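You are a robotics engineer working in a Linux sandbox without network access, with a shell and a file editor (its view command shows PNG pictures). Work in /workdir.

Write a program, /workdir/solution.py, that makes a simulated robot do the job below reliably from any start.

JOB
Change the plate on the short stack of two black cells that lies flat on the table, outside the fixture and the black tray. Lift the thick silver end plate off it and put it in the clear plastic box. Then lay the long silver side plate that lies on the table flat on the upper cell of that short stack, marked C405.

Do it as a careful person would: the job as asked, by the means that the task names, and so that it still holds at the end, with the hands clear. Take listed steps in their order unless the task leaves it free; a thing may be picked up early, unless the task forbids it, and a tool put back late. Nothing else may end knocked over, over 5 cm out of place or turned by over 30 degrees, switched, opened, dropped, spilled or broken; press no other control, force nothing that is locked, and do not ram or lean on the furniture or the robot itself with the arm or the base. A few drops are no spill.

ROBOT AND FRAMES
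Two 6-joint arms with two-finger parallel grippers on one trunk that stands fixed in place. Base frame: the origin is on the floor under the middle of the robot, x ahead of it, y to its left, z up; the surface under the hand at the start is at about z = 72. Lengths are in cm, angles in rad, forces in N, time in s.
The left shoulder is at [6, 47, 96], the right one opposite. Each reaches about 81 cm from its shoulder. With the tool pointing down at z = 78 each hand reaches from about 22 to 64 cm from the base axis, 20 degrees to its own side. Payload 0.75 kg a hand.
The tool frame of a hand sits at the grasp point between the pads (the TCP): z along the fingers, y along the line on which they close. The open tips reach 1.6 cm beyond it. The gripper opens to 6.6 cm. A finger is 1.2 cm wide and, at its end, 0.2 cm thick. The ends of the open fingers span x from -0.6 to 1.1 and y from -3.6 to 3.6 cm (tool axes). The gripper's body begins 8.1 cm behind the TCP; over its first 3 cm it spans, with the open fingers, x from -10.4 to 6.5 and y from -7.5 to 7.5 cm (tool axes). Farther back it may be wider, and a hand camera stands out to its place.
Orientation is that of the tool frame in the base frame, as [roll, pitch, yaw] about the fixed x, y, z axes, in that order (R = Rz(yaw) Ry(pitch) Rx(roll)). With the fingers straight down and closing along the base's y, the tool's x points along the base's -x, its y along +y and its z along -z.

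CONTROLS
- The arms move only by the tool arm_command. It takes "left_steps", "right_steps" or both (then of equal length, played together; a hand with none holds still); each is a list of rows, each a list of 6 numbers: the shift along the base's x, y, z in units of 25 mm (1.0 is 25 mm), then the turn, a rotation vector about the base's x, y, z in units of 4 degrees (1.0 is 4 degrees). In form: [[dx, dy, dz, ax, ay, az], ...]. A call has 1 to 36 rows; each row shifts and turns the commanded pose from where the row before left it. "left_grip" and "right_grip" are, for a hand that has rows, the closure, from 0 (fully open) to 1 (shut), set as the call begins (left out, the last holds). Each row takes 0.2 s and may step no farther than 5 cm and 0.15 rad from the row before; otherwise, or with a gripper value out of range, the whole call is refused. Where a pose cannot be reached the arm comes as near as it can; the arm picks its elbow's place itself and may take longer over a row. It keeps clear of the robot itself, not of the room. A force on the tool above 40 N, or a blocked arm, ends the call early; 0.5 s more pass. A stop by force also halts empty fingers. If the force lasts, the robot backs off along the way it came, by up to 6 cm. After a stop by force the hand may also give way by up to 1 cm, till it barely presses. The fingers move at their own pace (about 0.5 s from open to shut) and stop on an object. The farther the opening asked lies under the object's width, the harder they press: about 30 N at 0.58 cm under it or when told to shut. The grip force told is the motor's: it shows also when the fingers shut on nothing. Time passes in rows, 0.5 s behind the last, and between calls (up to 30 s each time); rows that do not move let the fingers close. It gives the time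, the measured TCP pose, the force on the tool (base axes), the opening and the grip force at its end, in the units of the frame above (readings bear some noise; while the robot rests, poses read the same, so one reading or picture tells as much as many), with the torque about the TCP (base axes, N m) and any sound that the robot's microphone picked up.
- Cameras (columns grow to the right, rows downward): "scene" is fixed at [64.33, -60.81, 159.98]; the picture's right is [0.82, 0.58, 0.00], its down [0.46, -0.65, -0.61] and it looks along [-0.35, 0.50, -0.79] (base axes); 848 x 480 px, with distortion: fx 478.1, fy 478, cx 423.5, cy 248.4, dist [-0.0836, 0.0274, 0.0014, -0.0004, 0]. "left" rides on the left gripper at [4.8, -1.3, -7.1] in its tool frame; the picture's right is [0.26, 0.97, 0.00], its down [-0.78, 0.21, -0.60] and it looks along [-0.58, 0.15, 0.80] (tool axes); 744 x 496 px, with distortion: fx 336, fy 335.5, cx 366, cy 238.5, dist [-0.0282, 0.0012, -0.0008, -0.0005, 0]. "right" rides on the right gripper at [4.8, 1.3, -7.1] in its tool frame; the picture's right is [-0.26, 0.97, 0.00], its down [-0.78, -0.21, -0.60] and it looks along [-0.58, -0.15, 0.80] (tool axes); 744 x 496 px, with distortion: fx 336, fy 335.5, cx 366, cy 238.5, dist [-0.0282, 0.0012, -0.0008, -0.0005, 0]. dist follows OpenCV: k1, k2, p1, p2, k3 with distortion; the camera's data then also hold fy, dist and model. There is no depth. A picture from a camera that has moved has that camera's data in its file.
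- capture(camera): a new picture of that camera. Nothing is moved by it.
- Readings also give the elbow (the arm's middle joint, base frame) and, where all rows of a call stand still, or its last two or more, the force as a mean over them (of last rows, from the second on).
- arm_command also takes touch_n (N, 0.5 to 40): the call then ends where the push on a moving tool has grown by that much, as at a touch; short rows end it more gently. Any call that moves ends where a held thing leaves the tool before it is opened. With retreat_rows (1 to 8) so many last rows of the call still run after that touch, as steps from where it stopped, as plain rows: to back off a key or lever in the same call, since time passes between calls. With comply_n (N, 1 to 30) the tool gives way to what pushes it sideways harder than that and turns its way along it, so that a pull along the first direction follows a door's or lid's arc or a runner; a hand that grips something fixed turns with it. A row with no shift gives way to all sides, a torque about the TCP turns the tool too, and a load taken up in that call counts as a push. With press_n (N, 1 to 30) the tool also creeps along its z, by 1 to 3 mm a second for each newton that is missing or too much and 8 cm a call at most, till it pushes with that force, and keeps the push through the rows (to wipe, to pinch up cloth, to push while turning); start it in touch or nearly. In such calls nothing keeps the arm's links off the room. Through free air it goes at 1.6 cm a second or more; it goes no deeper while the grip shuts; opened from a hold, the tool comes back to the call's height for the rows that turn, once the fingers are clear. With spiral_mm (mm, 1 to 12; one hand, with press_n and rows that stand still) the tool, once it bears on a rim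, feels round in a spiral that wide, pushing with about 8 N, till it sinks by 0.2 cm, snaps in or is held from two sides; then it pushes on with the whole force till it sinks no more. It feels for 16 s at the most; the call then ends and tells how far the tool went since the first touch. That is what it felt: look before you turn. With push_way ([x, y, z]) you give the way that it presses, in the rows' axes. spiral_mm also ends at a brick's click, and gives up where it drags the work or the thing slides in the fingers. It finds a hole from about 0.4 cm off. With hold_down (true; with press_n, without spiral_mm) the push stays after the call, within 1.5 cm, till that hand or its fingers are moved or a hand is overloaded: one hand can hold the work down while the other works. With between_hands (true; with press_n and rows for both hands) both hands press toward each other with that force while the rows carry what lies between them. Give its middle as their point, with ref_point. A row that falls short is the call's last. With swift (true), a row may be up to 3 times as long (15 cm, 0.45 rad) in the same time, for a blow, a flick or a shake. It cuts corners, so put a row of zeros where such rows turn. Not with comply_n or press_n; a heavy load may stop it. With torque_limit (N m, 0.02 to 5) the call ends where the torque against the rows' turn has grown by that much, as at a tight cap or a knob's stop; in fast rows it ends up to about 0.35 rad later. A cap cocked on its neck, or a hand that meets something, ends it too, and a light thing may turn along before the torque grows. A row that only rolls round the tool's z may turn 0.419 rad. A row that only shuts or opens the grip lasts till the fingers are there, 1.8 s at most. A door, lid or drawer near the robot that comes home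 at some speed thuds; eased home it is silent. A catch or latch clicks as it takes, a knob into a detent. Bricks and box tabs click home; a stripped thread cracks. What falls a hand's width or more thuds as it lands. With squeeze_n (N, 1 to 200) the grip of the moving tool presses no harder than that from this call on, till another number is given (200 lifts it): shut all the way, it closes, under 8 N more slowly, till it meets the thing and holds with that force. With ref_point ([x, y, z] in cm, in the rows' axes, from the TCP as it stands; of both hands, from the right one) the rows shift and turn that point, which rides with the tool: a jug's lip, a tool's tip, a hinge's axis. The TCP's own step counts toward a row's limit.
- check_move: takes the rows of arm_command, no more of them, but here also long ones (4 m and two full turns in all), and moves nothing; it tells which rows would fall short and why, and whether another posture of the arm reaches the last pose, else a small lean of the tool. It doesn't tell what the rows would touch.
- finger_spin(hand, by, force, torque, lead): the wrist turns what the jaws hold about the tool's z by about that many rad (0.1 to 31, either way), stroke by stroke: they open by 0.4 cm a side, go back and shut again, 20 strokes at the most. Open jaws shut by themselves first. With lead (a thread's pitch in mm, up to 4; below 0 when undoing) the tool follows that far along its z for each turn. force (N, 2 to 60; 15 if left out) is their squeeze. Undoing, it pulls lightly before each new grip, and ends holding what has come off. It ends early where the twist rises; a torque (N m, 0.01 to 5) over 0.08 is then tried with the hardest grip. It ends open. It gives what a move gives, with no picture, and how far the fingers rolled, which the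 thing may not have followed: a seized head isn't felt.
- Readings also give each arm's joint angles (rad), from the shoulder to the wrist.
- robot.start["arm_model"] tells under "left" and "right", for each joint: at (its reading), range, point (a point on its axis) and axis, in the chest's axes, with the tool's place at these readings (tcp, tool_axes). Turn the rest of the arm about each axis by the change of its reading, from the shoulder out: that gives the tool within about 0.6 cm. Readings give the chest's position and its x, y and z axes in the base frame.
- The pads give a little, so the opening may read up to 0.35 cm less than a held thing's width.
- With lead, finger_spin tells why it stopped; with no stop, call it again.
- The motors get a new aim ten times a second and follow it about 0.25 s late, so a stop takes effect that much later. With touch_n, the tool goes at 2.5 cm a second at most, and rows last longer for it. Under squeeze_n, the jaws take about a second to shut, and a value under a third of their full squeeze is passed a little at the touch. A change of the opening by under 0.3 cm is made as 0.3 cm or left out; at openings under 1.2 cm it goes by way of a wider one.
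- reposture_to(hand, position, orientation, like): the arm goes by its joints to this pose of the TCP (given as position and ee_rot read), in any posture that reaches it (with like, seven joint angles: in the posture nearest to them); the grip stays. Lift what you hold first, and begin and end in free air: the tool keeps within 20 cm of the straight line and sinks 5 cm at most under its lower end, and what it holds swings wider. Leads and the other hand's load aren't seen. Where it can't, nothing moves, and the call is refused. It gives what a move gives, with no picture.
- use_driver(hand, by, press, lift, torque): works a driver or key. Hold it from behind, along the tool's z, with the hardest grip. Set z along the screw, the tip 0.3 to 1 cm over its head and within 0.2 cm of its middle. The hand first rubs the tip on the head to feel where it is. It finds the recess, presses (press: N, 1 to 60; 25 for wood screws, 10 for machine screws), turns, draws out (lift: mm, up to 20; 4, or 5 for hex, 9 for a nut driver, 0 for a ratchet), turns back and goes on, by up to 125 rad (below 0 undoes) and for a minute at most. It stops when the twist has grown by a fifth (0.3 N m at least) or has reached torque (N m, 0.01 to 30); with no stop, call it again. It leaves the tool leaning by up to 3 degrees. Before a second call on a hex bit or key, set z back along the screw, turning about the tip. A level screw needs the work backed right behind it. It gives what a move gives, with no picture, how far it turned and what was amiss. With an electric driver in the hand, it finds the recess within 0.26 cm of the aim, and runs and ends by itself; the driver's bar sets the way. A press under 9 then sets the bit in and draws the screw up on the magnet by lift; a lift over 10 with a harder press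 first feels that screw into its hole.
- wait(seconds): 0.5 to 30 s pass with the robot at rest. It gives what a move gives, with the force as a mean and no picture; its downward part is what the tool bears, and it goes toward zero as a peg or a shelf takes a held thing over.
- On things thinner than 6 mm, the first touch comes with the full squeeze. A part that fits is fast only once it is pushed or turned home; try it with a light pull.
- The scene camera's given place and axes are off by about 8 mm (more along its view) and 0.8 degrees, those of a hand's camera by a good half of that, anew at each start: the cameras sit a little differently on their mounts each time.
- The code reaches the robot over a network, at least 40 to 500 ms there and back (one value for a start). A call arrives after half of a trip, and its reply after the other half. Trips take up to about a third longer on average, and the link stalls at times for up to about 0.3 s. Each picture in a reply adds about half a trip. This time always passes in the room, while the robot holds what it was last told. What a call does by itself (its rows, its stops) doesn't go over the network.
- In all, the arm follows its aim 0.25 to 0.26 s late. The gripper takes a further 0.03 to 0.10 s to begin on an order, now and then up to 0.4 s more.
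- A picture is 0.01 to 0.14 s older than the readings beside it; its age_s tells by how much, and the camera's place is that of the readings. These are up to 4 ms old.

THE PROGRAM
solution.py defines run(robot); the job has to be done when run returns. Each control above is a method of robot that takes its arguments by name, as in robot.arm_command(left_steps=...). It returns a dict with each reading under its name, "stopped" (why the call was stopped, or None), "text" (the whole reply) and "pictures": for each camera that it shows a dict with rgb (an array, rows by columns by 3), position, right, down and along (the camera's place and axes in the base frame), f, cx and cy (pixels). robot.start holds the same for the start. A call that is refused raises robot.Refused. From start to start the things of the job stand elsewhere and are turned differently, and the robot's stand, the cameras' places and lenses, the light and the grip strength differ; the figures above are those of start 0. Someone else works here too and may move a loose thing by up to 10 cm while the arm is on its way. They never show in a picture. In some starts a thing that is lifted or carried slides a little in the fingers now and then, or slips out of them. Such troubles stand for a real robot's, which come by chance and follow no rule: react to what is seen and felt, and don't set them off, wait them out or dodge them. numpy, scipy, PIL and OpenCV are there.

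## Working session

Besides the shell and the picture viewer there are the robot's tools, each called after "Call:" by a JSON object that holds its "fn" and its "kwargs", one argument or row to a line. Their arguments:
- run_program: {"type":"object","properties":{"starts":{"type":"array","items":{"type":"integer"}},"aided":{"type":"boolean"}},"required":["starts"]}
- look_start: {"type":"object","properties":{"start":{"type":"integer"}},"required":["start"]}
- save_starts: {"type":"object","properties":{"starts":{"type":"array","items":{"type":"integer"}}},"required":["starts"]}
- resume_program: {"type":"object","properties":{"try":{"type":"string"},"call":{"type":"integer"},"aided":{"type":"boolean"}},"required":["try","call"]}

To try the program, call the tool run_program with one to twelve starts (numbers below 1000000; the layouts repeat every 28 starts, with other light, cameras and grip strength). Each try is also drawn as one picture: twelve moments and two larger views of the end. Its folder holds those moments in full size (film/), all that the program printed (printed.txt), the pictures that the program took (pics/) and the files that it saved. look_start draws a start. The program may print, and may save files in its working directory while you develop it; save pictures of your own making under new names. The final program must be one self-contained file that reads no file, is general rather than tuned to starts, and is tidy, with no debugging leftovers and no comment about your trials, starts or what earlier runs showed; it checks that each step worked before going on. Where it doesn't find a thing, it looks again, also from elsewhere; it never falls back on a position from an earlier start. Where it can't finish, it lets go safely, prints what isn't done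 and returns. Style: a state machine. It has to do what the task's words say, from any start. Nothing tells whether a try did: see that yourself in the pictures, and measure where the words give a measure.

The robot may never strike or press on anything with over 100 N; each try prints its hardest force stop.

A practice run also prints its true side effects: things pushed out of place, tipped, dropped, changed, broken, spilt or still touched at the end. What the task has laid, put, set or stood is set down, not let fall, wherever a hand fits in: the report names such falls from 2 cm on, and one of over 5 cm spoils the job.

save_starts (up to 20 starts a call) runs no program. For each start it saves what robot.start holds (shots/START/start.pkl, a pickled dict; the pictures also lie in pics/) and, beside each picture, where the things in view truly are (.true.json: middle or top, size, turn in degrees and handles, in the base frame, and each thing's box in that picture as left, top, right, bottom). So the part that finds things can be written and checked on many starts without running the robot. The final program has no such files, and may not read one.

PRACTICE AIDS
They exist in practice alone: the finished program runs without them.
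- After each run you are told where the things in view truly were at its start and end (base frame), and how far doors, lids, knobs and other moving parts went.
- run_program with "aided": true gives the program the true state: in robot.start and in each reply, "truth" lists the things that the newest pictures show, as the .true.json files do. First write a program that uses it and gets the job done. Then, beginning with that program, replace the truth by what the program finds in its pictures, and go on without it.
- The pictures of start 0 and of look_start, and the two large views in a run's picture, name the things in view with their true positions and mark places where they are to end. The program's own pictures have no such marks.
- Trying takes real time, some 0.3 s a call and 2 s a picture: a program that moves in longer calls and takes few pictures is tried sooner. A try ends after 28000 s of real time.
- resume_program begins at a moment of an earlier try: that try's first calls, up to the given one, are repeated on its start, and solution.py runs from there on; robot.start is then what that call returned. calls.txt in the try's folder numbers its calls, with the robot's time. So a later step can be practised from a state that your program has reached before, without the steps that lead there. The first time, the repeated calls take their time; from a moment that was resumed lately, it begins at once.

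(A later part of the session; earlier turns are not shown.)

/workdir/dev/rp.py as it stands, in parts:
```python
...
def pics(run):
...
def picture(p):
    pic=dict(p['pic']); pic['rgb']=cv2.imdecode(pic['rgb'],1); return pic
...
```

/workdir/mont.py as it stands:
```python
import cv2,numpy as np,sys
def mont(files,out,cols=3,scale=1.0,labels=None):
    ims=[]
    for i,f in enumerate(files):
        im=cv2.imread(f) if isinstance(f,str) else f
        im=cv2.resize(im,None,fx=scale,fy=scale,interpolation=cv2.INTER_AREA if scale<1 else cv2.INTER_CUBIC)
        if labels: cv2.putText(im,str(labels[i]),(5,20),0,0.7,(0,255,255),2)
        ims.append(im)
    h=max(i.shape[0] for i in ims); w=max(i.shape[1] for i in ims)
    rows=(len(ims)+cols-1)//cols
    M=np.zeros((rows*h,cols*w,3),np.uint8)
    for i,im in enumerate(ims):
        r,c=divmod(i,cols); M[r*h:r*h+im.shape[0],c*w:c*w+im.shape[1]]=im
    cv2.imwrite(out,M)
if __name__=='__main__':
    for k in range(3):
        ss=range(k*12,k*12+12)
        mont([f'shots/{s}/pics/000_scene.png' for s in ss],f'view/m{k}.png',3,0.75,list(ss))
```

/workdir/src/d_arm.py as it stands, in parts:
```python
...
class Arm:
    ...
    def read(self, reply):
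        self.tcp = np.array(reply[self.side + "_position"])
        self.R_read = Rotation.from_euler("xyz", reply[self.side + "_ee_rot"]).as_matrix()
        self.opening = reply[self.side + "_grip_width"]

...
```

```bash
cd /workdir && cat src/f_job.py dev/diag.py dev/rp.py
```

```text
# ---------------------------------------------------------------- the job

STACK_TOP = TABLE + STACK.size[2]
BOX_FLOOR = TABLE + 0.25
ALL_YAWS = np.arange(0, 180, 3) * DEG
NEAR_YAWS = np.arange(-12, 13, 3) * DEG
WORK_AREA = (22, 74, -48, 48)
CONSOLE_AREA = (30, 75, 25, 62)
BUTTON_TOP = TABLE + 8
LOOKOUTS = {END_PLATE: [(54, -3), (44, -22), (44, 18)], STACK: [(54, -3), (50, -15), (50, 12)],
            BOX: [(40, -26), (42, -8), (45, -40)], SIDE_PLATE: [(46, 22), (54, 0), (50, 38), (42, -15)]}
GOOD = 0.42
ATTEMPTS = 8


def spots_on(thing, rows):
    """Rows of (x, y, z, yaw, cost) in a thing's frame, as spots in the base frame."""
    rows = np.array(rows)
    return np.c_[thing.world(rows[:, :3]), rows[:, 3] + thing.yaw, rows[:, 4]]


def offset(thing, other):
    """How far a thing is from another, seen from above, and by how much it is turned."""
    return length((thing.position - other.position)[:2]), wrap(thing.yaw - other.yaw, math.pi)


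class Job:
    """The state machine. Each state is a method that returns the next one."""

    def __init__(self, robot):
        self.robot = robot
        self.arms = [Arm(robot, "left"), Arm(robot, "right")]
        self.things = {}
        self.button = None
        self.scene_shift = np.zeros(3)
        self.from_scene = set()
        self.anchored = False
        self.shape = self.leg = None
        self.setbacks = 0

    def run(self):
        state = self.survey
        while state:
            try:
                state = state()
            except Setback as setback:
                print(f"Setback: {setback}.")
                self.setbacks += 1
                state = self.recover

    # ---- seeing

    def scene_view(self):
        view = View(self.robot.capture(camera="scene")["pictures"]["scene"])
        view.camera.position += self.scene_shift
        return view.without([body for arm in self.arms for body in arm.bodies()], 4)

    def hand_view(self, arm):
        view = View(self.robot.capture(camera=arm.side)["pictures"][arm.side], arm.tcp)
        view.camera = view.camera.turned(arm.R @ arm.R_read.T)
        return view.without(arm.fingers(), 14)

    def view_toward(self, x, y):
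        """A picture of a place on the table from the nearer hand, held high over it."""
        arm = self.arms[int(y < -2)]
        span = [x, y] - arm.shoulder[:2]
        bearing = math.atan2(span[1], span[0])
        tip = arm.shoulder + max(length(span) - 19, 26) * unit(bearing)
        self.travel(arm, arm.within_reach(np.array([tip[0], tip[1], TABLE + 27, bearing, -12 * DEG, 0]), 3))
        return self.hand_view(arm)

    def match(self, view, shape, slack):
        """Look for a shape where it was last known, then wherever it could be."""
        known = self.things.get(shape)
        if shape is STACK:
            plates = [self.things[s] for s in (END_PLATE, SIDE_PLATE) if s in self.things]
            view = view.without([plate.world(plate.shape.corners) for plate in plates], 1)
            known = known or self.things[END_PLATE]
            return search(view, shape, around(known, 6), [TABLE], ALL_YAWS, slack)
        if known:
            near = search(view, shape, around(known, 4), known.position[2:], known.yaw + NEAR_YAWS, slack)
            if near.quality > GOOD:
                return near
        return search(view, shape, WORK_AREA, [TABLE] if shape is BOX else [TABLE, STACK_TOP], ALL_YAWS, slack)

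    def find(self, shape, scene):
        """Find a shape in the scene picture or, failing that, with the hand cameras."""
        match = self.match(scene, shape, 0)
        self.from_scene.add(shape)
        for place in [match.thing.position[:2]] + LOOKOUTS[shape]:
            if match.quality > GOOD:
                break
            self.from_scene.discard(shape)
            match = self.match(self.view_toward(*place), shape, 3 * DEG)
        if match.quality <= GOOD:
            raise Setback(f"the {shape.name} isn't to be seen")
        self.things[shape] = match.thing

    def inspect(self, arm, close):
        """Measure the part with the hand's camera, and with it how the hand is really turned."""
        known, view = self.things[self.shape], self.hand_view(arm)
        if close:
            match = fit(view, [(known, np.zeros(3))], 1.5 * DEG)
        else:
            match = self.match(view, self.shape, 3 * DEG)
        if match.quality < (0.3 if close else GOOD):
            raise Setback(f"the {self.shape.name} isn't where it was")
        thing, turn = match.thing, match.turn
        distance, yaw = offset(thing, known)
        if self.shape in self.from_scene and distance < 4.5 and abs(yaw) < 10 * DEG:
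            turn = rz(-yaw) @ turn
            thing = Thing(thing.shape, arm.tcp + rz(-yaw) @ (thing.position - arm.tcp), rz(-yaw) @ thing.R)
        arm.twist = arm.R_read.T @ turn @ arm.R
        self.things[self.shape] = thing
        self.from_scene.discard(self.shape)

    def anchor(self):
        """Correct the scene camera's place by a part that a hand has just measured."""
        part = self.things[self.shape]
        match = search(self.scene_view(), part.shape, around(part, 4), part.position[2:], part.yaw + NEAR_YAWS, 0)
        if match.quality > GOOD:
            shift = part.position - match.thing.position
            self.scene_shift += shift
            for shape in self.from_scene:
                self.things[shape].position += shift
            self.anchored = True

    # ---- moving

    def room(self, arm, without=None):
        obstacles = [TABLE_TOP, PLATFORM, TRUNK, Block((13, -28 * arm.outward), (9, 20), 200, 0)]
        obstacles += [obstacle_of(thing) for shape, thing in self.things.items() if shape is not without]
        if STACK in self.things:
            middle = self.things[STACK].position
            obstacles += [Block(middle + [51, -23, 0], (30, 40), 200, 0), Block(middle + [44, -42, 0], (30, 40), TABLE + 7, 0)]
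        if self.button is not None:
            obstacles += [Block(self.button + [2.5, 11, 0], (8.5, 19), TABLE + 5.5, 0),
                          Block(self.button + [0, 11, 0], (4, 15), BUTTON_TOP + 1.5, 0)]
        return Room(obstacles)

    @staticmethod
    def rest_pose(arm):
        return np.array([13, 24 * arm.outward, TABLE + 32, -75 * DEG * arm.outward, 0, 0])

    def park(self, arm):
        if length(arm.pose[:3] - self.rest_pose(arm)[:3]) > 5:
            self.go(arm, self.rest_pose(arm), 3)

    def go(self, arm, pose, tolerance):
        stops = self.room(arm).route(arm, arm.pose, pose)
        if stops is None:
            raise Setback(f"the {arm.side} arm has no clear way")
        for stop in stops[:-1]:
            arm.move(stop, 2)
        arm.move(pose, tolerance)

    def travel(self, arm, pose, tolerance=2):
        """Move an empty hand, with the other one out of the way."""
        for other in self.arms:
            if other is not arm:
                self.park(other)
        self.go(arm, pose, tolerance)

    def targets(self):
        """Where the part is to end, and where it may be set down on the way, to be taken anew."""
        stack, turns = self.things[STACK], np.arange(0, 360, 15) * DEG
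        if self.shape is END_PLATE:
            goals = spots_on(self.things[BOX], [[x, 0, BOX_FLOOR - TABLE, yaw, (x / 3) ** 2] for x, yaw in grid(range(-2, 3), (0, math.pi))])
            on_stack = spots_on(stack, [[x, y, STACK.size[2], yaw, 1.5 + (x / 7) ** 2 + (y / 3) ** 2]
                                        for x, y, yaw in grid((-4.5, -2.5, 0, 2.5, 4.5), (-1.5, 0, 1.5), turns)])
            return goals, np.r_[on_stack, grid(stack.position[0] - np.arange(12, 26, 4), stack.position[1] + np.arange(-2, 16, 4), [TABLE], turns, [3.5])]
        shifts = (-1.2, -0.6, 0, 0.6, 1.2)
        goals = spots_on(stack, [[x, y, STACK.size[2], yaw * DEG + half, (yaw / 18) ** 2 + x * x + y * y]
                                 for x, y, yaw, half in grid(shifts, shifts, range(-40, 41, 5), (0, math.pi))])
        return goals, grid(stack.position[0] - np.arange(0, 22, 5), stack.position[1] + np.arange(16, 33, 5), [TABLE], turns, [3])

    def plan(self):
        """Choose the arm, the grip and the place for the part's next move."""
        part, rooms = self.things[self.shape], {arm: self.room(arm, self.shape) for arm in self.arms}
        options = legs(rooms, part, *self.targets())
        if self.leg:
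            options.sort(key=lambda leg: leg.cost - 1.0 * self.alike(leg))
        for leg in options[:15]:
            if self.carry_route(leg, leg.pick) is not None:
                self.leg = leg
                return
        raise Setback(f"there is no safe way to move the {self.shape.name}")

    def alike(self, leg):
        """Whether a leg starts much as the current one does."""
        change = leg.pick - self.leg.pick
        return leg.arm is self.leg.arm and length(change[:2]) < 4.5 and abs(wrap(change[3])) < 16 * DEG and abs(change[4]) < 11 * DEG

    def carry_route(self, leg, pose):
        first, last = (leg.arm.within_reach(raised(p, h + leg.grip.droop), 0.3) for p, h in ((pose, 1.5), (leg.place, 4)))
        stops = self.room(leg.arm, self.shape).route(leg.arm, first, last, load_of(self.shape, leg.grip))
        return stops and [first] + stops

    def standoff(self, arm, pose):
        """A pose above and behind another, from which the hand's camera sees what lies there."""
        room = self.room(arm)
        poses = np.array([arm.within_reach(raised(pose, height) - np.r_[back * unit(pose[3]), 0, 0, 0])
                          for height, back in grid((10, 13, 16, 20), (4, 0))])
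        able = (room.hand_gap(arm, poses) > 4.5) & (arm.ease(poses).min(-1) > 0.1)
        return poses[able.argmax() if able.any() else -1]

    # ---- what is done

    def boxed(self):
        inside = self.things[BOX].local(self.things[END_PLATE].position)
        return abs(inside[0]) < 9 and abs(inside[1]) < 6 and inside[2] < 3

    def laid(self):
        plate = self.things[SIDE_PLATE]
        return offset(plate, self.things[STACK])[0] < 2.2 and abs(plate.position[2] - STACK_TOP) < 1

    # ---- states

    def survey(self):
        for arm in self.arms:
            self.park(arm)
        scene = self.scene_view()
        for shape in (END_PLATE, BOX, SIDE_PLATE, STACK):
            self.find(shape, scene)
        if self.button is None:
            self.button = red_button(scene, CONSOLE_AREA, BUTTON_TOP)
        if self.button is None:
            self.button = red_button(self.view_toward(52, 44), CONSOLE_AREA, BUTTON_TOP)
        return self.choose

    def choose(self):
        self.shape = END_PLATE if not self.boxed() else SIDE_PLATE if not self.laid() else None
        if self.shape is None:
            return self.finish
        self.leg = None
        self.plan()
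        return self.approach

    def approach(self):
        for _ in range(4):
            leg = self.leg
            self.travel(leg.arm, self.standoff(leg.arm, leg.pick), 1)
            self.inspect(leg.arm, close=False)
            if not self.anchored:
                self.anchor()
            self.plan()
            if self.alike(leg):
                return self.grasp
        raise Setback(f"the {self.shape.name} can't be approached")

    def grasp(self):
        arm, grip, pick = self.leg.arm, self.leg.grip, self.leg.pick
        part = self.things[self.shape]
        inner = part.local(pick[:3]), pick[3] - part.yaw
        for _ in range(3):
            arm.move(raised(pick, 4), 0.5)
            self.inspect(arm, close=True)
            part, before = self.things[self.shape], pick
            pick = np.r_[part.world(inner[0]), part.yaw + inner[1], pick[4:]]
            if length(pick[:2] - before[:2]) < 1.0:
                break
        arm.grip(3.3)
        arm.move(raised(pick, 2.6), 0.25)
        if arm.lower(pick, 0.35) > 0.7:
            raise Setback("the fingers landed on something")
        arm.grip(0)
        if not EMPTY < arm.opening < 1.0:
            raise Setback(f"the fingers missed the {self.shape.name}")
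        arm.loaded = True
        return self.carry

    def carry(self):
        arm = self.leg.arm
        stops = self.carry_route(self.leg, np.r_[arm.pose[:3], self.leg.pick[3:]])
        if stops is None:
            raise Setback("there is no clear way for the part")
        for stop in stops:
            arm.move(stop, 0.8)
        return self.set_down

    def set_down(self):
        arm, grip, place = self.leg.arm, self.leg.grip, self.leg.place
        if arm.lower(place, 1.5 if self.shape is END_PLATE else 0.5) > 1.8:
            raise Setback(f"the {self.shape.name} met something on the way down")
        yaw = place[3] - grip.heading
        self.things[self.shape] = Thing(self.shape, place[:3] - turned(np.array(grip[:3]), yaw), rz(yaw))
        self.let_go(arm)
        return self.survey

    def let_go(self, arm):
        arm.grip(arm.opening + 1.4)
        arm.move(arm.within_reach(raised(arm.pose, 4), 0.2), 0.8)
        arm.grip(FULL_OPENING)

    def recover(self):
        for arm in self.arms:
            if arm.closure > 0:
                self.let_go(arm)
        return self.survey if self.setbacks < ATTEMPTS else self.give_up

    def finish(self):
        for arm in self.arms:
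            self.park(arm)
        print("Done: the end plate is in the box and the side plate lies on the stack.")

    def give_up(self):
        print("Not done.")


def run(robot):
    Job(robot).run()


# ======== diagnostics (development only)
import pickle, time, traceback
np.set_printoptions(suppress=True, precision=2, linewidth=200)
LOG = []; TRUE = {}; CUR = {}
USE_TRUTH = False
def truth_things(tl):
    T = {}
    for t in tl or []:
        if 'foot_top_z' not in t or 'yaw' not in t: continue
        p = np.array([*t['centre'][:2], t['foot_top_z'][0]]); R = rz(np.radians(t['yaw'])); th = None
        if t['name'] == 'end plate': th = Thing(END_PLATE, p, R)
        if t['name'] == 'side plate': th = Thing(SIDE_PLATE, p, R)
        if t['name'] == 'reject box': th = Thing(BOX, p, R)
        if t['name'] == 'battery cell' and t['centre'][2] > 76: th = Thing(STACK, [p[0], p[1] - 0.2, 72], R)
        if th: th.raw = t; T[th.shape] = th
    return T
class Spy:
    def __init__(s, r): s.r = r; s.start = r.start; s.Refused = r.Refused; s.t = 0; s.n = 0; s.pics = 0; TRUE.update(truth_things(r.start.get('truth')))
    def arm_command(s, **k):
        r = s.r.arm_command(**k); s.t = r['t']; s.n += 1
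        if r['stopped']: print('   STOP', s.n, r['stopped'])
        extra = [l for l in r['text'].split('\n') if 'sound' in l.lower() or 'heard' in l.lower()]
        if extra: print('   SOUND', s.n, extra)
        side = 'left' if 'left_steps' in k else 'right'
        LOG.append(('cmd', side, np.sum(k[side + '_steps'], 0), len(k[side + '_steps']), {a: b for a, b in r.items() if a.startswith(side) or a in ('t', 'stopped')}))
        return r
    def capture(s, camera):
        r = s.r.capture(camera=camera); s.n += 1; s.pics += 1; TRUE.update(truth_things(r.get('truth')))
        job = CUR['job']; pic = dict(r['pictures'][camera]); pic['rgb'] = cv2.imencode('.png', pic['rgb'])[1]
        LOG.append(('pic', camera, pic, r.get('truth'), [(a.tcp, a.R_read, a.twist, a.opening) for a in job.arms], CUR.get('state'),
                    {sh.name: (t.position.copy(), t.yaw) for sh, t in job.things.items()}, job.scene_shift.copy(), job.shape and job.shape.name))
        return r
def terr(th):
    tr = TRUE.get(th.shape)
    if tr is None: return f'at {th.position} {th.yaw / DEG:.0f}'
    return f'err {th.position - tr.position} {wrap(th.yaw - tr.yaw, math.pi) / DEG:.1f}'
def ps(p): return f'{p[:3]} {(np.r_[wrap(p[3]), p[4:]] / DEG).round(1)}'
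_fit = fit
def fit(view, guesses, slack):
    m = _fit(view, guesses, slack)
    print(f'    fit#{CUR["spy"].pics} {m.thing.shape.name} q{m.quality:.2f} {terr(m.thing)} tilt{(cv2.Rodrigues(m.turn)[0].ravel()[:2] / DEG).round(1)}')
    return m
def wrapm(cls, name, before=None, after=None):
    f = getattr(cls, name)
    def g(self, *a, **k):
        if before: before(self, *a, **k)
        r = f(self, *a, **k)
        if after: after(self, r, *a, **k)
        return r
    setattr(cls, name, g)
for _n in ('survey', 'choose', 'approach', 'grasp', 'carry', 'set_down', 'recover', 'finish', 'give_up'):
    def _b(self, _n=_n):
        CUR['state'] = _n; print(f'[{_n}] call {self.robot.n} t {self.robot.t:.0f}')
        if _n == 'set_down' and TRUE and PEEK: peek(self)
    wrapm(Job, _n, _b)
PEEK = True
def peek(job):
    job.robot.capture('scene'); a = job.leg.arm; t = TRUE[job.shape]; g = job.leg.grip
    yaw = a.pose[3] - g.heading; c = a.pose[:3] - turned(np.array(g[:3]), yaw)
    print('    held: centre off', np.array(t.raw['centre']) - c - [0, 0, job.shape.size[2] / 2], 'yaw off %.1f' % (wrap(t.yaw - yaw, math.pi) / DEG), 'tilt', t.raw['tilt'], 'w', a.opening)
def _plan(self, r):
    l = self.leg; print(f'    plan {l.arm.side} c{l.cost:.1f} final={l.final} grip {np.array(l.grip[:3])} pick {ps(l.pick)} place {ps(l.place)} reach {l.arm.posture(np.array([l.pick, l.place])).reach}')
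wrapm(Job, 'plan', None, _plan)
wrapm(Job, 'inspect', None, lambda self, r, arm, close: print('    inspect', terr(self.things[self.shape]), 'twist', (cv2.Rodrigues(arm.twist)[0].ravel() / DEG).round(1)))
wrapm(Job, 'anchor', None, lambda self, r: print('    anchor', self.scene_shift, {s.name: terr(t) for s, t in self.things.items()}))
wrapm(Job, 'survey', None, lambda self, r: print('    button', self.button))
def _low(self, r, pose, push):
    e = self.pose - pose; e[3] = wrap(e[3]); print(f'    lowered: off {e[:3]} {(e[3:] / DEG).round(1)}')
    sh = CUR['job'].shape
    if sh in TRUE and not self.loaded: print('    tip in part', TRUE[sh].local(self.pose[:3]))
wrapm(Arm, 'lower', None, _low)
wrapm(Arm, 'grip', None, lambda self, r, o: o == 0 and print('    shut', self.opening))
def run(robot):
    spy = CUR['spy'] = Spy(robot); job = CUR['job'] = Job(spy); t0 = time.process_time()
    try: job.run()
    except Exception: print(traceback.format_exc())
    print('calls', spy.n, 'pics', spy.pics, 't', spy.t, 'cpu %.0f' % (time.process_time() - t0), 'setbacks', job.setbacks)
    pickle.dump((robot.start['arm_model'], {k: v for k, v in robot.start.items() if k not in ('pictures',)}, LOG), open('log.pkl', 'wb'))
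import sys,json,time,pickle,glob; sys.path.insert(0,'/workdir')
for f in sorted(glob.glob('/workdir/src/*.py')): exec(compile(open(f).read(),f,'exec'))
from mont import mont
np.set_printoptions(suppress=True,precision=2,linewidth=220)
_s=open('/workdir/dev/diag.py').read(); exec(_s[_s.index('def truth_things'):_s.index('class Spy')])
class Fake:
    def __init__(s,start): s.start=start
def load(run):
    _,start,L=pickle.load(open(glob.glob(f'/workdir/runs/{run}*/log.pkl')[0] if '/' not in run else run,'rb')); return start,L
def pics(run):
    start,L=load(run); out=[]; T=truth_things(start.get('truth'))
    for e in L:
        if e[0]!='pic': continue
        _,cam,pic,truth,arms,state,things,shift,shape=e[:9]
        pic=dict(pic); T=dict(T); T.update(truth_things(truth))
        A=[Arm(Fake(start),s) for s in('left','right')]
        for a,(tcp,R,tw,o) in zip(A,[x[:4] for x in arms]): a.tcp,a.R_read,a.twist,a.opening=tcp,R,tw,o
        out.append(dict(cam=cam,pic=pic,T=T,arms=A,state=state,things=things,shift=shift,shape=shape,arm=A[cam=='right'],n=len(out)+1,run=run))
    return out
def picture(p):
    pic=dict(p['pic']); pic['rgb']=cv2.imdecode(pic['rgb'],1); return pic
def view_of(p,twist=True,margin=14):
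    pic=picture(p)
    if p['cam']=='scene': return View(pic).without([b for a in p['arms'] for b in a.bodies()],4)
    a=p['arm']; v=View(pic,a.tcp)
    if not twist: a.twist=np.eye(3)
    v.camera=v.camera.turned(a.R@a.R_read.T); return v.without(a.fingers(),margin)
def draw(view,items,scale=1):
    im=view.rgb[...,::-1].copy(); im[view.free==0]=im[view.free==0]//4*3+np.array([50,0,0],np.uint8)
    im=cv2.resize(im,None,fx=scale,fy=scale,interpolation=cv2.INTER_CUBIC)
    for th,cam,col in items:
        P,_=seen_edges(th,cam)
        for u in cam.project(th.world(P)):
            if abs(u).max()<5000: cv2.circle(im,tuple(np.round((u+0.5)*scale-0.5).astype(int)),1,col,-1)
    return im
SH={s.name:s for s in(END_PLATE,SIDE_PLATE,BOX,STACK)}
def cmds(run,a=0,b=999):
    start,L=load(run); A={s:Arm(Fake(start),s) for s in('left','right')}
    for i,e in enumerate(L):
        if e[0]=='cmd' and a<=i+1<=b:
            s=e[1]; r=e[4]; arm=A[s]; arm.read(r); p=arm.pose; P=arm.posture(p)
            print(i+1,s[0],e[3],'d',e[2][:3]*2.5,'p',p[:3],(p[3:]/DEG).round(0),'reach %.1f bend %.0f'%(P.reach,P.wrist_bend/DEG),'F',r[s+'_ft_force'],'w',r[s+'_grip_width'],(r['stopped'] or '')[:22])
```

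View /workdir/start0/pics/000_scene.png

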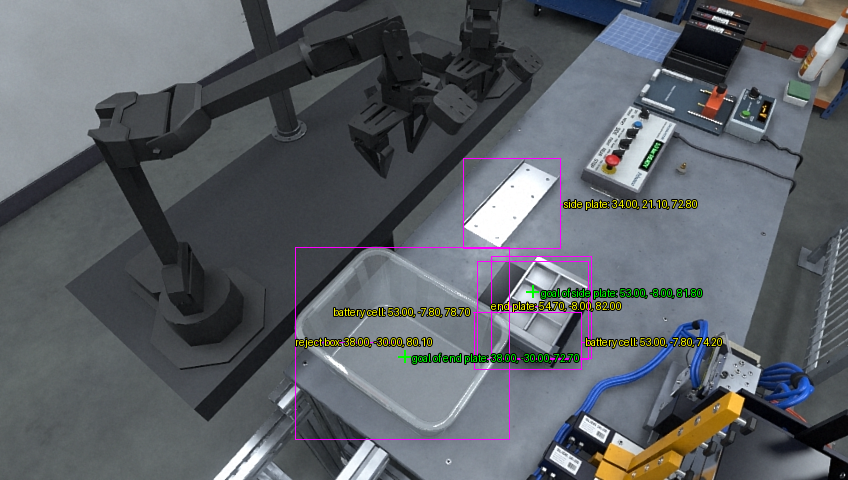

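```bash
cd /workdir && ls runs runs/008_start11 runs/008_start11/pics && cat runs/008_start11/printed.txt | head -120 && cat mont.py dev/a1.py dev/a2.py dev/p1.py
```

```text
runs:
003_start4
004_start0
005_start11
006_start13
006_start4
007_start11
008_start11
009_start11
010_start11

runs/008_start11:
calls.txt
film
film.png
log.pkl
pics
printed.txt
solution.py

runs/008_start11/pics:
000_left.json
000_left.png
000_right.json
000_right.png
000_scene.json
000_scene.png
007_scene.json
007_scene.png
011_right.json
011_right.png
018_left.json
018_left.png
025_right.json
025_right.png
031_scene.json
031_scene.png
035_right.json
035_right.png
039_right.json
039_right.png
040_scene.json
040_scene.png
042_right.json
042_right.png
068_scene.json
068_scene.png
072_right.json
072_right.png
076_right.json
076_right.png
078_right.json
078_right.png
100_scene.json
100_scene.png
116_scene.json
116_scene.png
119_left.json
119_left.png
124_scene.json
124_scene.png
127_left.json
127_left.png
132_scene.json
132_scene.png
135_left.json
135_left.png
140_scene.json
140_scene.png
143_left.json
143_left.png
148_scene.json
148_scene.png
151_left.json
151_left.png
156_scene.json
156_scene.png
159_left.json
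159_left.png
[survey] call 0 t 0
    fit#1 end plate q0.56 err [ 0.16 -0.11  0.  ] 0.2 tilt[0. 0.]
    fit#1 box q0.41 err [ 0.35 -0.75  0.  ] 0.8 tilt[0. 0.]
    fit#2 box q0.56 err [-0.35 -1.02  0.  ] -6.8 tilt[ 0.8 -0.6]
    fit#2 side plate q0.58 err [ 0.18 -0.55  0.  ] 0.4 tilt[-0.  0.]
    fit#2 stack q0.71 err [ 0.27 -0.84  0.  ] 0.3 tilt[0. 0.]
    button [46.22 47.07 80.  ]
[choose] call 13 t 32
    plan right c0.3 final=True grip [0.4 0.  0.5] pick [49.96 -2.71 81.5 ] [90.2 30.   0. ] place [ 35.43 -30.13  72.75] [-16.8  30.    0. ] reach [55.98 28.31]
[approach] call 13 t 32
    fit#4 end plate q0.41 err [-0.41  0.03  0.  ] -4.1 tilt[ 6.5 -1.3]
    fit#4 end plate q0.29 err [ 1.7  51.92 -9.  ] 79.9 tilt[ 1.8 -2.9]
Setback: the end plate isn't where it was.
[recover] call 18 t 45
[survey] call 18 t 45
    fit#5 end plate q0.56 err [ 0.16 -0.12  0.  ] 0.2 tilt[0. 0.]
    fit#5 box q0.41 err [ 0.35 -0.74  0.  ] 0.9 tilt[ 0. -0.]
    fit#5 box q0.41 err [ 0.36 -0.7   0.  ] 0.9 tilt[ 0. -0.]
    fit#6 box q0.55 err [ 0.54 -1.14  0.  ] -6.8 tilt[ 0.5 -2.2]
    fit#6 side plate q0.57 err [ 0.17 -0.56  0.  ] 0.4 tilt[-0.  0.]
    fit#6 stack q0.71 err [ 0.26 -0.89  0.  ] 0.3 tilt[0. 0.]
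    button [46.22 47.07 80.  ]
[choose] call 25 t 61
    plan right c0.3 final=True grip [0.4 0.  0.5] pick [49.95 -2.72 81.5 ] [90.2 30.   0. ] place [ 36.32 -30.25  72.75] [-16.8  30.    0. ] reach [55.96 28.87]
[approach] call 25 t 61
    fit#7 end plate q0.49 err [-0.87 -1.47  0.  ] -5.6 tilt[2. 1.]
    inspect err [-1.11 -1.57  0.  ] 0.2 twist [-3.8 -1.9 -4.5]
    fit#8 end plate q0.57 err [0.18 0.1  0.  ] 0.3 tilt[ 0. -0.]
    anchor [-1.29 -1.67  0.  ] {'end plate': 'err [-1.11 -1.57  0.  ] 0.2', 'box': 'err [ 0.54 -1.14  0.  ] -6.8', 'side plate': 'err [-1.12 -2.23  0.  ] 0.4', 'stack': 'err [-39.03  19.24   0.  ] 89.3'}
    plan right c0.0 final=True grip [0.4 0.  0.5] pick [48.68 -4.17 81.5 ] [90.2 20.   0. ] place [ 35.55 -30.02  72.75] [163.2  20.    0. ] reach [55.87 37.59]
[grasp] call 29 t 69
    fit#9 end plate q0.38 err [-0.41 -1.12  0.  ] -0.7 tilt[-0.2  1.9]
    inspect err [-0.41 -1.12  0.  ] -0.7 twist [-5.6 -1.7 -3.9]
    lowered: off [0.18 0.19 0.17] [ 0.1  0.7 -0.5]
    tip in part [ 0.54 -0.23  0.67]
    shut 0.7
[carry] call 38 t 80
   STOP 43 stopped in row 4 (right hand): the force on the tool passed its limit at 40 N (the readings are from after the stop); the commanded pose is now the measured one
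   STOP 44 stopped in row 6 (right hand): the force on the tool passed its limit at 40 N (the readings are from after the stop); the commanded pose is now the measured one
   STOP 45 stopped in row 6 (right hand): the force on the tool passed its limit at 40 N (the readings are from after the stop); the commanded pose is now the measured one
Setback: the right arm was stopped: stopped in row 6 (right hand): the force on the tool passed its limit at 40 N (the readings are from after the stop); the commanded pose is now the measured one.
[recover] call 45 t 90
[survey] call 49 t 95
    fit#10 end plate q0.54 err [-1.08 -1.92  0.  ] -0.2 tilt[0. 0.]
    fit#10 box q0.40 err [-0.96 -2.53  0.  ] 0.7 tilt[ 0. -0.]
    fit#10 box q0.40 err [-0.98 -2.6   0.  ] 0.6 tilt[ 0. -0.]
    fit#11 box q0.53 err [-0.41 -0.24  0.  ] -4.2 tilt[-4.5 -1.7]
    fit#11 side plate q0.56 err [-1.11 -2.22  0.  ] 0.4 tilt[-0.  0.]
    fit#11 stack q0.72 err [-1.04 -2.57  0.  ] 0.5 tilt[-0. -0.]
    button [46.22 47.07 80.  ]
[choose] call 55 t 108
    plan right c0.0 final=True grip [0.4 0.  0.5] pick [46.42 -7.12 81.5 ] [90.8 10.   0. ] place [ 35.37 -29.34  72.75] [-14.2  10.    0. ] reach [54.32 34.27]
[approach] call 55 t 108
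    fit#12 end plate q0.50 err [-1.37 -0.11  0.  ] -2.8 tilt[1.3 1.2]
    inspect err [-1.6  -0.12  0.  ] -0.2 twist [-7.2 -3.  -6.3]
    plan right c0.0 final=True grip [0.4 0.  0.5] pick [45.9  -5.32 81.5 ] [90.8 10.   0. ] place [ 35.37 -29.34  72.75] [-14.2  10.    0. ] reach [55.25 35.01]
[grasp] call 58 t 115
    fit#13 end plate q0.43 err [-0.81 -0.5   0.  ] -0.3 tilt[-0.7 -0.4]
    inspect err [-0.81 -0.5   0.  ] -0.3 twist [-6.8 -2.3 -6.4]
    lowered: off [0.07 0.14 0.16] [-0.   0.3 -0.4]
    tip in part [-0.05 -0.74  0.66]
    shut 0.7
[carry] call 67 t 126
   STOP 70 stopped in row 8 (right hand): the force on the tool passed its limit at 40 N (the readings are from after the stop); the commanded pose is now the measured one
   STOP 71 stopped in row 7 (right hand): the force on the tool passed its limit at 40 N (the readings are from after the stop); the commanded pose is now the measured one
[set_down] call 77 t 150
    held: centre off [-0.21  0.35 -0.23] yaw off -0.2 tilt 5 w 0.58
   STOP 84 stopped in row 1 (right hand): the force on the tool passed its limit at 40 N (the readings are from after the stop); the commanded pose is now the measured one
    lowered: off [0.86 0.43 0.18] [-0.2  1.9  1.7]
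[survey] call 89 t 163
    fit#15 end plate q0.48 err [-0.9  -2.28 -0.15] 0.6 tilt[ 0. -0.]
    fit#15 box q0.42 err [-0.68 -1.34  0.  ] -0.2 tilt[-0.  0.]
    fit#15 side plate q0.56 err [-1.11 -2.21  0.  ] 0.4 tilt[-0.  0.]
    fit#15 stack q0.73 err [-1.03 -2.5   0.  ] 0.2 tilt[0. 0.]
    button [46.22 47.07 80.  ]
[choose] call 92 t 171
    plan left c3.1 final=False grip [-0.4  -5.3   0.15] pick [37.73 21.1  72.15] [-48.6   0.    0. ] place [37.19 26.49 72.15] [-75.   0.   0.] reach [41.92 38.08]
[approach] call 92 t 171
    fit#16 side plate q0.33 err [ 4.79 -5.7   0.  ] -6.0 tilt[-0.3 -3.9]
    fit#16 side plate q0.22 err [ 28.   -37.91   0.  ] -1.1 tilt[-2.1 -1. ]
Setback: the side plate isn't where it was.
[recover] call 95 t 179
[survey] call 95 t 179
    fit#17 end plate q0.49 err [-0.9  -2.29 -0.15] 0.6 tilt[0. 0.]
    fit#17 box q0.42 err [-0.69 -1.36  0.  ] -0.3 tilt[-0. -0.]
    fit#17 side plate q0.56 err [-1.12 -2.23  0.  ] 0.4 tilt[-0.  0.]
    fit#17 stack q0.73 err [-1.05 -2.55  0.  ] 0.3 tilt[0. 0.]
    button [46.22 47.07 80.  ]
[choose] call 99 t 188
    plan left c3.1 final=False grip [-0.4  -5.3   0.15] pick [37.72 21.07 72.15] [-48.6   0.    0. ] place [37.18 26.43 72.15] [-75.   0.   0.] reach [41.93 38.1 ]
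[approach] call 99 t 188
    fit#18 side plate q0.34 err [ 2.51 -5.79  0.  ] -6.6 tilt[-4.   5.2]
    fit#18 side plate q0.25 err [ 31.27 -33.83   0.  ] 33.6 tilt[ 2.9 -4.9]
Setback: the side plate isn't where it was.
[recover] call 102 t 196
[survey] call 102 t 196
    fit#19 end plate q0.49 err [-0.89 -2.24 -0.15] 0.7 tilt[0. 0.]
    fit#19 box q0.42 err [-0.7  -1.36  0.  ] -0.2 tilt[-0.  0.]
    fit#19 side plate q0.56 err [-1.12 -2.23  0.  ] 0.4 tilt[-0.  0.]
    fit#19 stack q0.73 err [-1.04 -2.52  0.  ] 0.2 tilt[0. 0.]
    button [46.22 47.07 80.  ]
[choose] call 106 t 206
    plan left c3.1 final=False grip [-0.4  -5.3   0.15] pick [37.72 21.07 72.15] [-48.6   0.    0. ] place [37.19 26.46 72.15] [-75.   0.   0.] reach [41.93 38.1 ]
[approach] call 106 t 206
    fit#20 side plate q0.33 err [ 1.75 -2.15  0.  ] -8.0 tilt[-1.3 -0.1]
    fit#20 side plate q0.27 err [ 36.03 -10.88   0.  ] 30.8 tilt[0.5 2.6]
Setback: the side plate isn't where it was.
[recover] call 109 t 214
[survey] call 109 t 214
    fit#21 end plate q0.49 err [-0.91 -2.3  -0.15] 0.7 tilt[ 0. -0.]
    fit#21 box q0.42 err [-0.68 -1.25  0.  ] -0.2 tilt[-0.  0.]
    fit#21 side plate q0.56 err [-1.14 -2.24  0.  ] 0.4 tilt[-0.  0.]
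    fit#21 stack q0.73 err [-1.04 -2.52  0.  ] 0.1 tilt[-0.  0.]
    button [46.22 47.07 80.  ]
[choose] call 113 t 224
    plan left c3.1 final=False grip [-0.4  -5.3   0.15] pick [37.71 21.06 72.15] [-48.6   0.    0. ] place [37.19 26.46 72.15] [-75.   0.   0.] reach [41.92 38.1 ]
[approach] call 113 t 224
    fit#22 side plate q0.34 err [ 2.87 -5.95  0.  ] -6.6 tilt[-3.3  4.4]
    fit#22 side plate q0.26 err [30.06 -9.01  0.  ] 30.7 tilt[1. 5.]
Setback: the side plate isn't where it was.
import cv2,numpy as np,sys
def mont(files,out,cols=3,scale=1.0,labels=None):
    ims=[]
    for i,f in enumerate(files):
        im=cv2.imread(f) if isinstance(f,str) else f
        im=cv2.resize(im,None,fx=scale,fy=scale,interpolation=cv2.INTER_AREA if scale<1 else cv2.INTER_CUBIC)
        if labels: cv2.putText(im,str(labels[i]),(5,20),0,0.7,(0,255,255),2)
        ims.append(im)
    h=max(i.shape[0] for i in ims); w=max(i.shape[1] for i in ims)
    rows=(len(ims)+cols-1)//cols
    M=np.zeros((rows*h,cols*w,3),np.uint8)
    for i,im in enumerate(ims):
        r,c=divmod(i,cols); M[r*h:r*h+im.shape[0],c*w:c*w+im.shape[1]]=im
    cv2.imwrite(out,M)
if __name__=='__main__':
    for k in range(3):
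        ss=range(k*12,k*12+12)
        mont([f'shots/{s}/pics/000_scene.png' for s in ss],f'view/m{k}.png',3,0.75,list(ss))
exec(open('/workdir/dev/rp.py').read())
cmds('008',29,90)
P=pics('008'); ims=[]
for n in(4,7,9,12,13,16):
    p=P[n-1]; v=view_of(p); sh=SH[p['shape']]
    ims.append(draw(v,[(p['T'][sh],v.camera,(0,255,0))]))
mont(ims,'view/a.png',2,1.2)
exec(open('/workdir/dev/rp.py').read())
k=open('/workdir/dev/kin.py').read(); exec(k[k.index('class Chain'):])
start,L=load(sys.argv[1]); C={s:Chain(start,s) for s in('left','right')}; q0={}
a,b=int(sys.argv[2]),int(sys.argv[3])
for i,e in enumerate(L):
    if e[0]!='cmd': continue
    s=e[1]; r=e[4]; q=np.array(r[s+'_joint angles'])[Chain.JOINTS]; J=C[s].jacobian(q)
    tau=J[:3].T@np.array(r[s+'_ft_force'])/100+J[3:].T@np.array(r[s+'_ft_torque'])
    if a<=i+1<=b and s in q0: print(i+1,s[0],'dq',((q-q0[s])/DEG).round(1),'tau',tau,'|F| %.0f'%length(np.array(r[s+'_ft_force'])),(r['stopped'] or '')[:22])
    q0[s]=q
import sys,json,time,pickle,glob; sys.path.insert(0,'/workdir')
for f in('a_head','b_shapes','c_vision','d_arm','e_plan'): exec(open(f'/workdir/src/{f}.py').read())
np.set_printoptions(suppress=True,precision=1,linewidth=220)
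src=open('/workdir/dev/lib.py').read(); exec(src[src.index('def truth_things'):])
class R_: pass
def relative(thing, rows):
    rows=np.array(rows); return np.c_[thing.position+turned(rows[:,:3],thing.yaw),rows[:,3]+thing.yaw,rows[:,4]]
for s in map(int,sys.argv[1:] or range(28)):
    d,T=shot(s); r=R_(); r.start=d; arms=[Arm(r,'left'),Arm(r,'right')]
    st=T['stack']; p=st.position; b=p+[-2.9,49.8,0]
    obs=[TABLE_TOP,PLATFORM,TRUNK,obstacle_of(st),obstacle_of(T["box"]),Block(p+[51,-23,0],np.array([30,40]),130,0),Block(p+[44,-42,0],np.array([30,40]),79,0),
         Block(b+[2.5,11,0],np.array([8,19]),77.5,0),Block(b+[0,11,0],np.array([3.5,15]),81.5,0)]
    rooms={a:Room(obs) for a in arms}
    for name in('end plate','side plate'):
        part=T[name]; t0=time.time(); out=f'{s:2d} {name[:4]}'
        if name=='end plate':
            goals=relative(T['box'],[[x,0,0.25,yaw,(x/3)**2] for x,yaw in grid(range(-2,3),(0,math.pi))])
            stages=relative(st,[[x,y,9,yaw,1.5+(x/7)**2+(y/3)**2] for x,y,yaw in grid((-4.5,-2.5,0,2.5,4.5),(-1.5,0,1.5),np.arange(0,360,15)*DEG)])
            stages=np.r_[stages,[[x,p[1]+y,TABLE,yaw,3.5] for x,y,yaw in grid(range(30,46,4),range(-2,16,4),np.arange(0,360,20)*DEG)]]
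            rooms={a:Room(obs+[obstacle_of(T['side plate'])]) for a in arms}
        else:
            rooms={a:Room(obs) for a in arms}
            goals=relative(st,[[x,y,9,yaw*DEG+half,(yaw/18)**2+(x*x+y*y)/1.0] for x,y,yaw,half in grid((-1.2,-0.6,0,0.6,1.2),(-1.2,-0.6,0,0.6,1.2),range(-40,41,5),(0,math.pi))])
            stages=np.array([[x,p[1]+y,TABLE,yaw,3] for x,y,yaw in grid(range(38,60,5),range(16,33,5),np.arange(0,360,20)*DEG)])
        for k in range(3):
            L=legs(rooms,part,goals,stages); 
            for n,l in enumerate(L[:20]):
                load=load_of(part.shape,l.grip)
                rt=rooms[l.arm].route(l.arm,l.arm.within_reach(raised(l.pick,2+l.grip.droop),0.3),l.arm.within_reach(raised(l.place,4+l.grip.droop),0.3),load)
                if rt is not None: break
            if not L: out+=' NONE'; break
            g=l.grip; c=l.place[:3]-turned(np.array([g.x,g.y,g.z]),l.place[3]-g.heading); yaw=l.place[3]-g.heading
            out+=f' | {l.arm.side[0]}#{n} c{l.cost:.1f} g({g.x:.1f},{g.y:.1f}) l{g.lean/DEG:.0f} h{wrap(l.pick[3])/DEG:.0f}>{wrap(l.place[3])/DEG:.0f} at{(c-(T["box"] if l.final and name=="end plate" else st).position)[:2]} gap{rooms[l.arm].hand_gap(l.arm,np.array([l.pick,l.place]))} r{l.arm.posture(np.array([l.pick,l.place])).reach} rt{None if rt is None else (len(rt),round(max(q[2] for q in rt)))}'
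            if l.final: break
            part=Thing(part.shape,c,rz(yaw))
        print(out,"%.1fs"%(time.time()-t0),flush=True)
```

```bash
cd /workdir && python3 - <<'E'
exec(open('/workdir/dev/rp.py').read())
P=pics('008'); ims=[]
for n in(4,7,9,12,13,16):
    p=P[n-1]; ims.append(picture(p)['rgb'][...,::-1].copy())
mont(ims,'view/a.png',2,1.2,[4,7,9,12,13,16])
E
```

```text
(no output)
```

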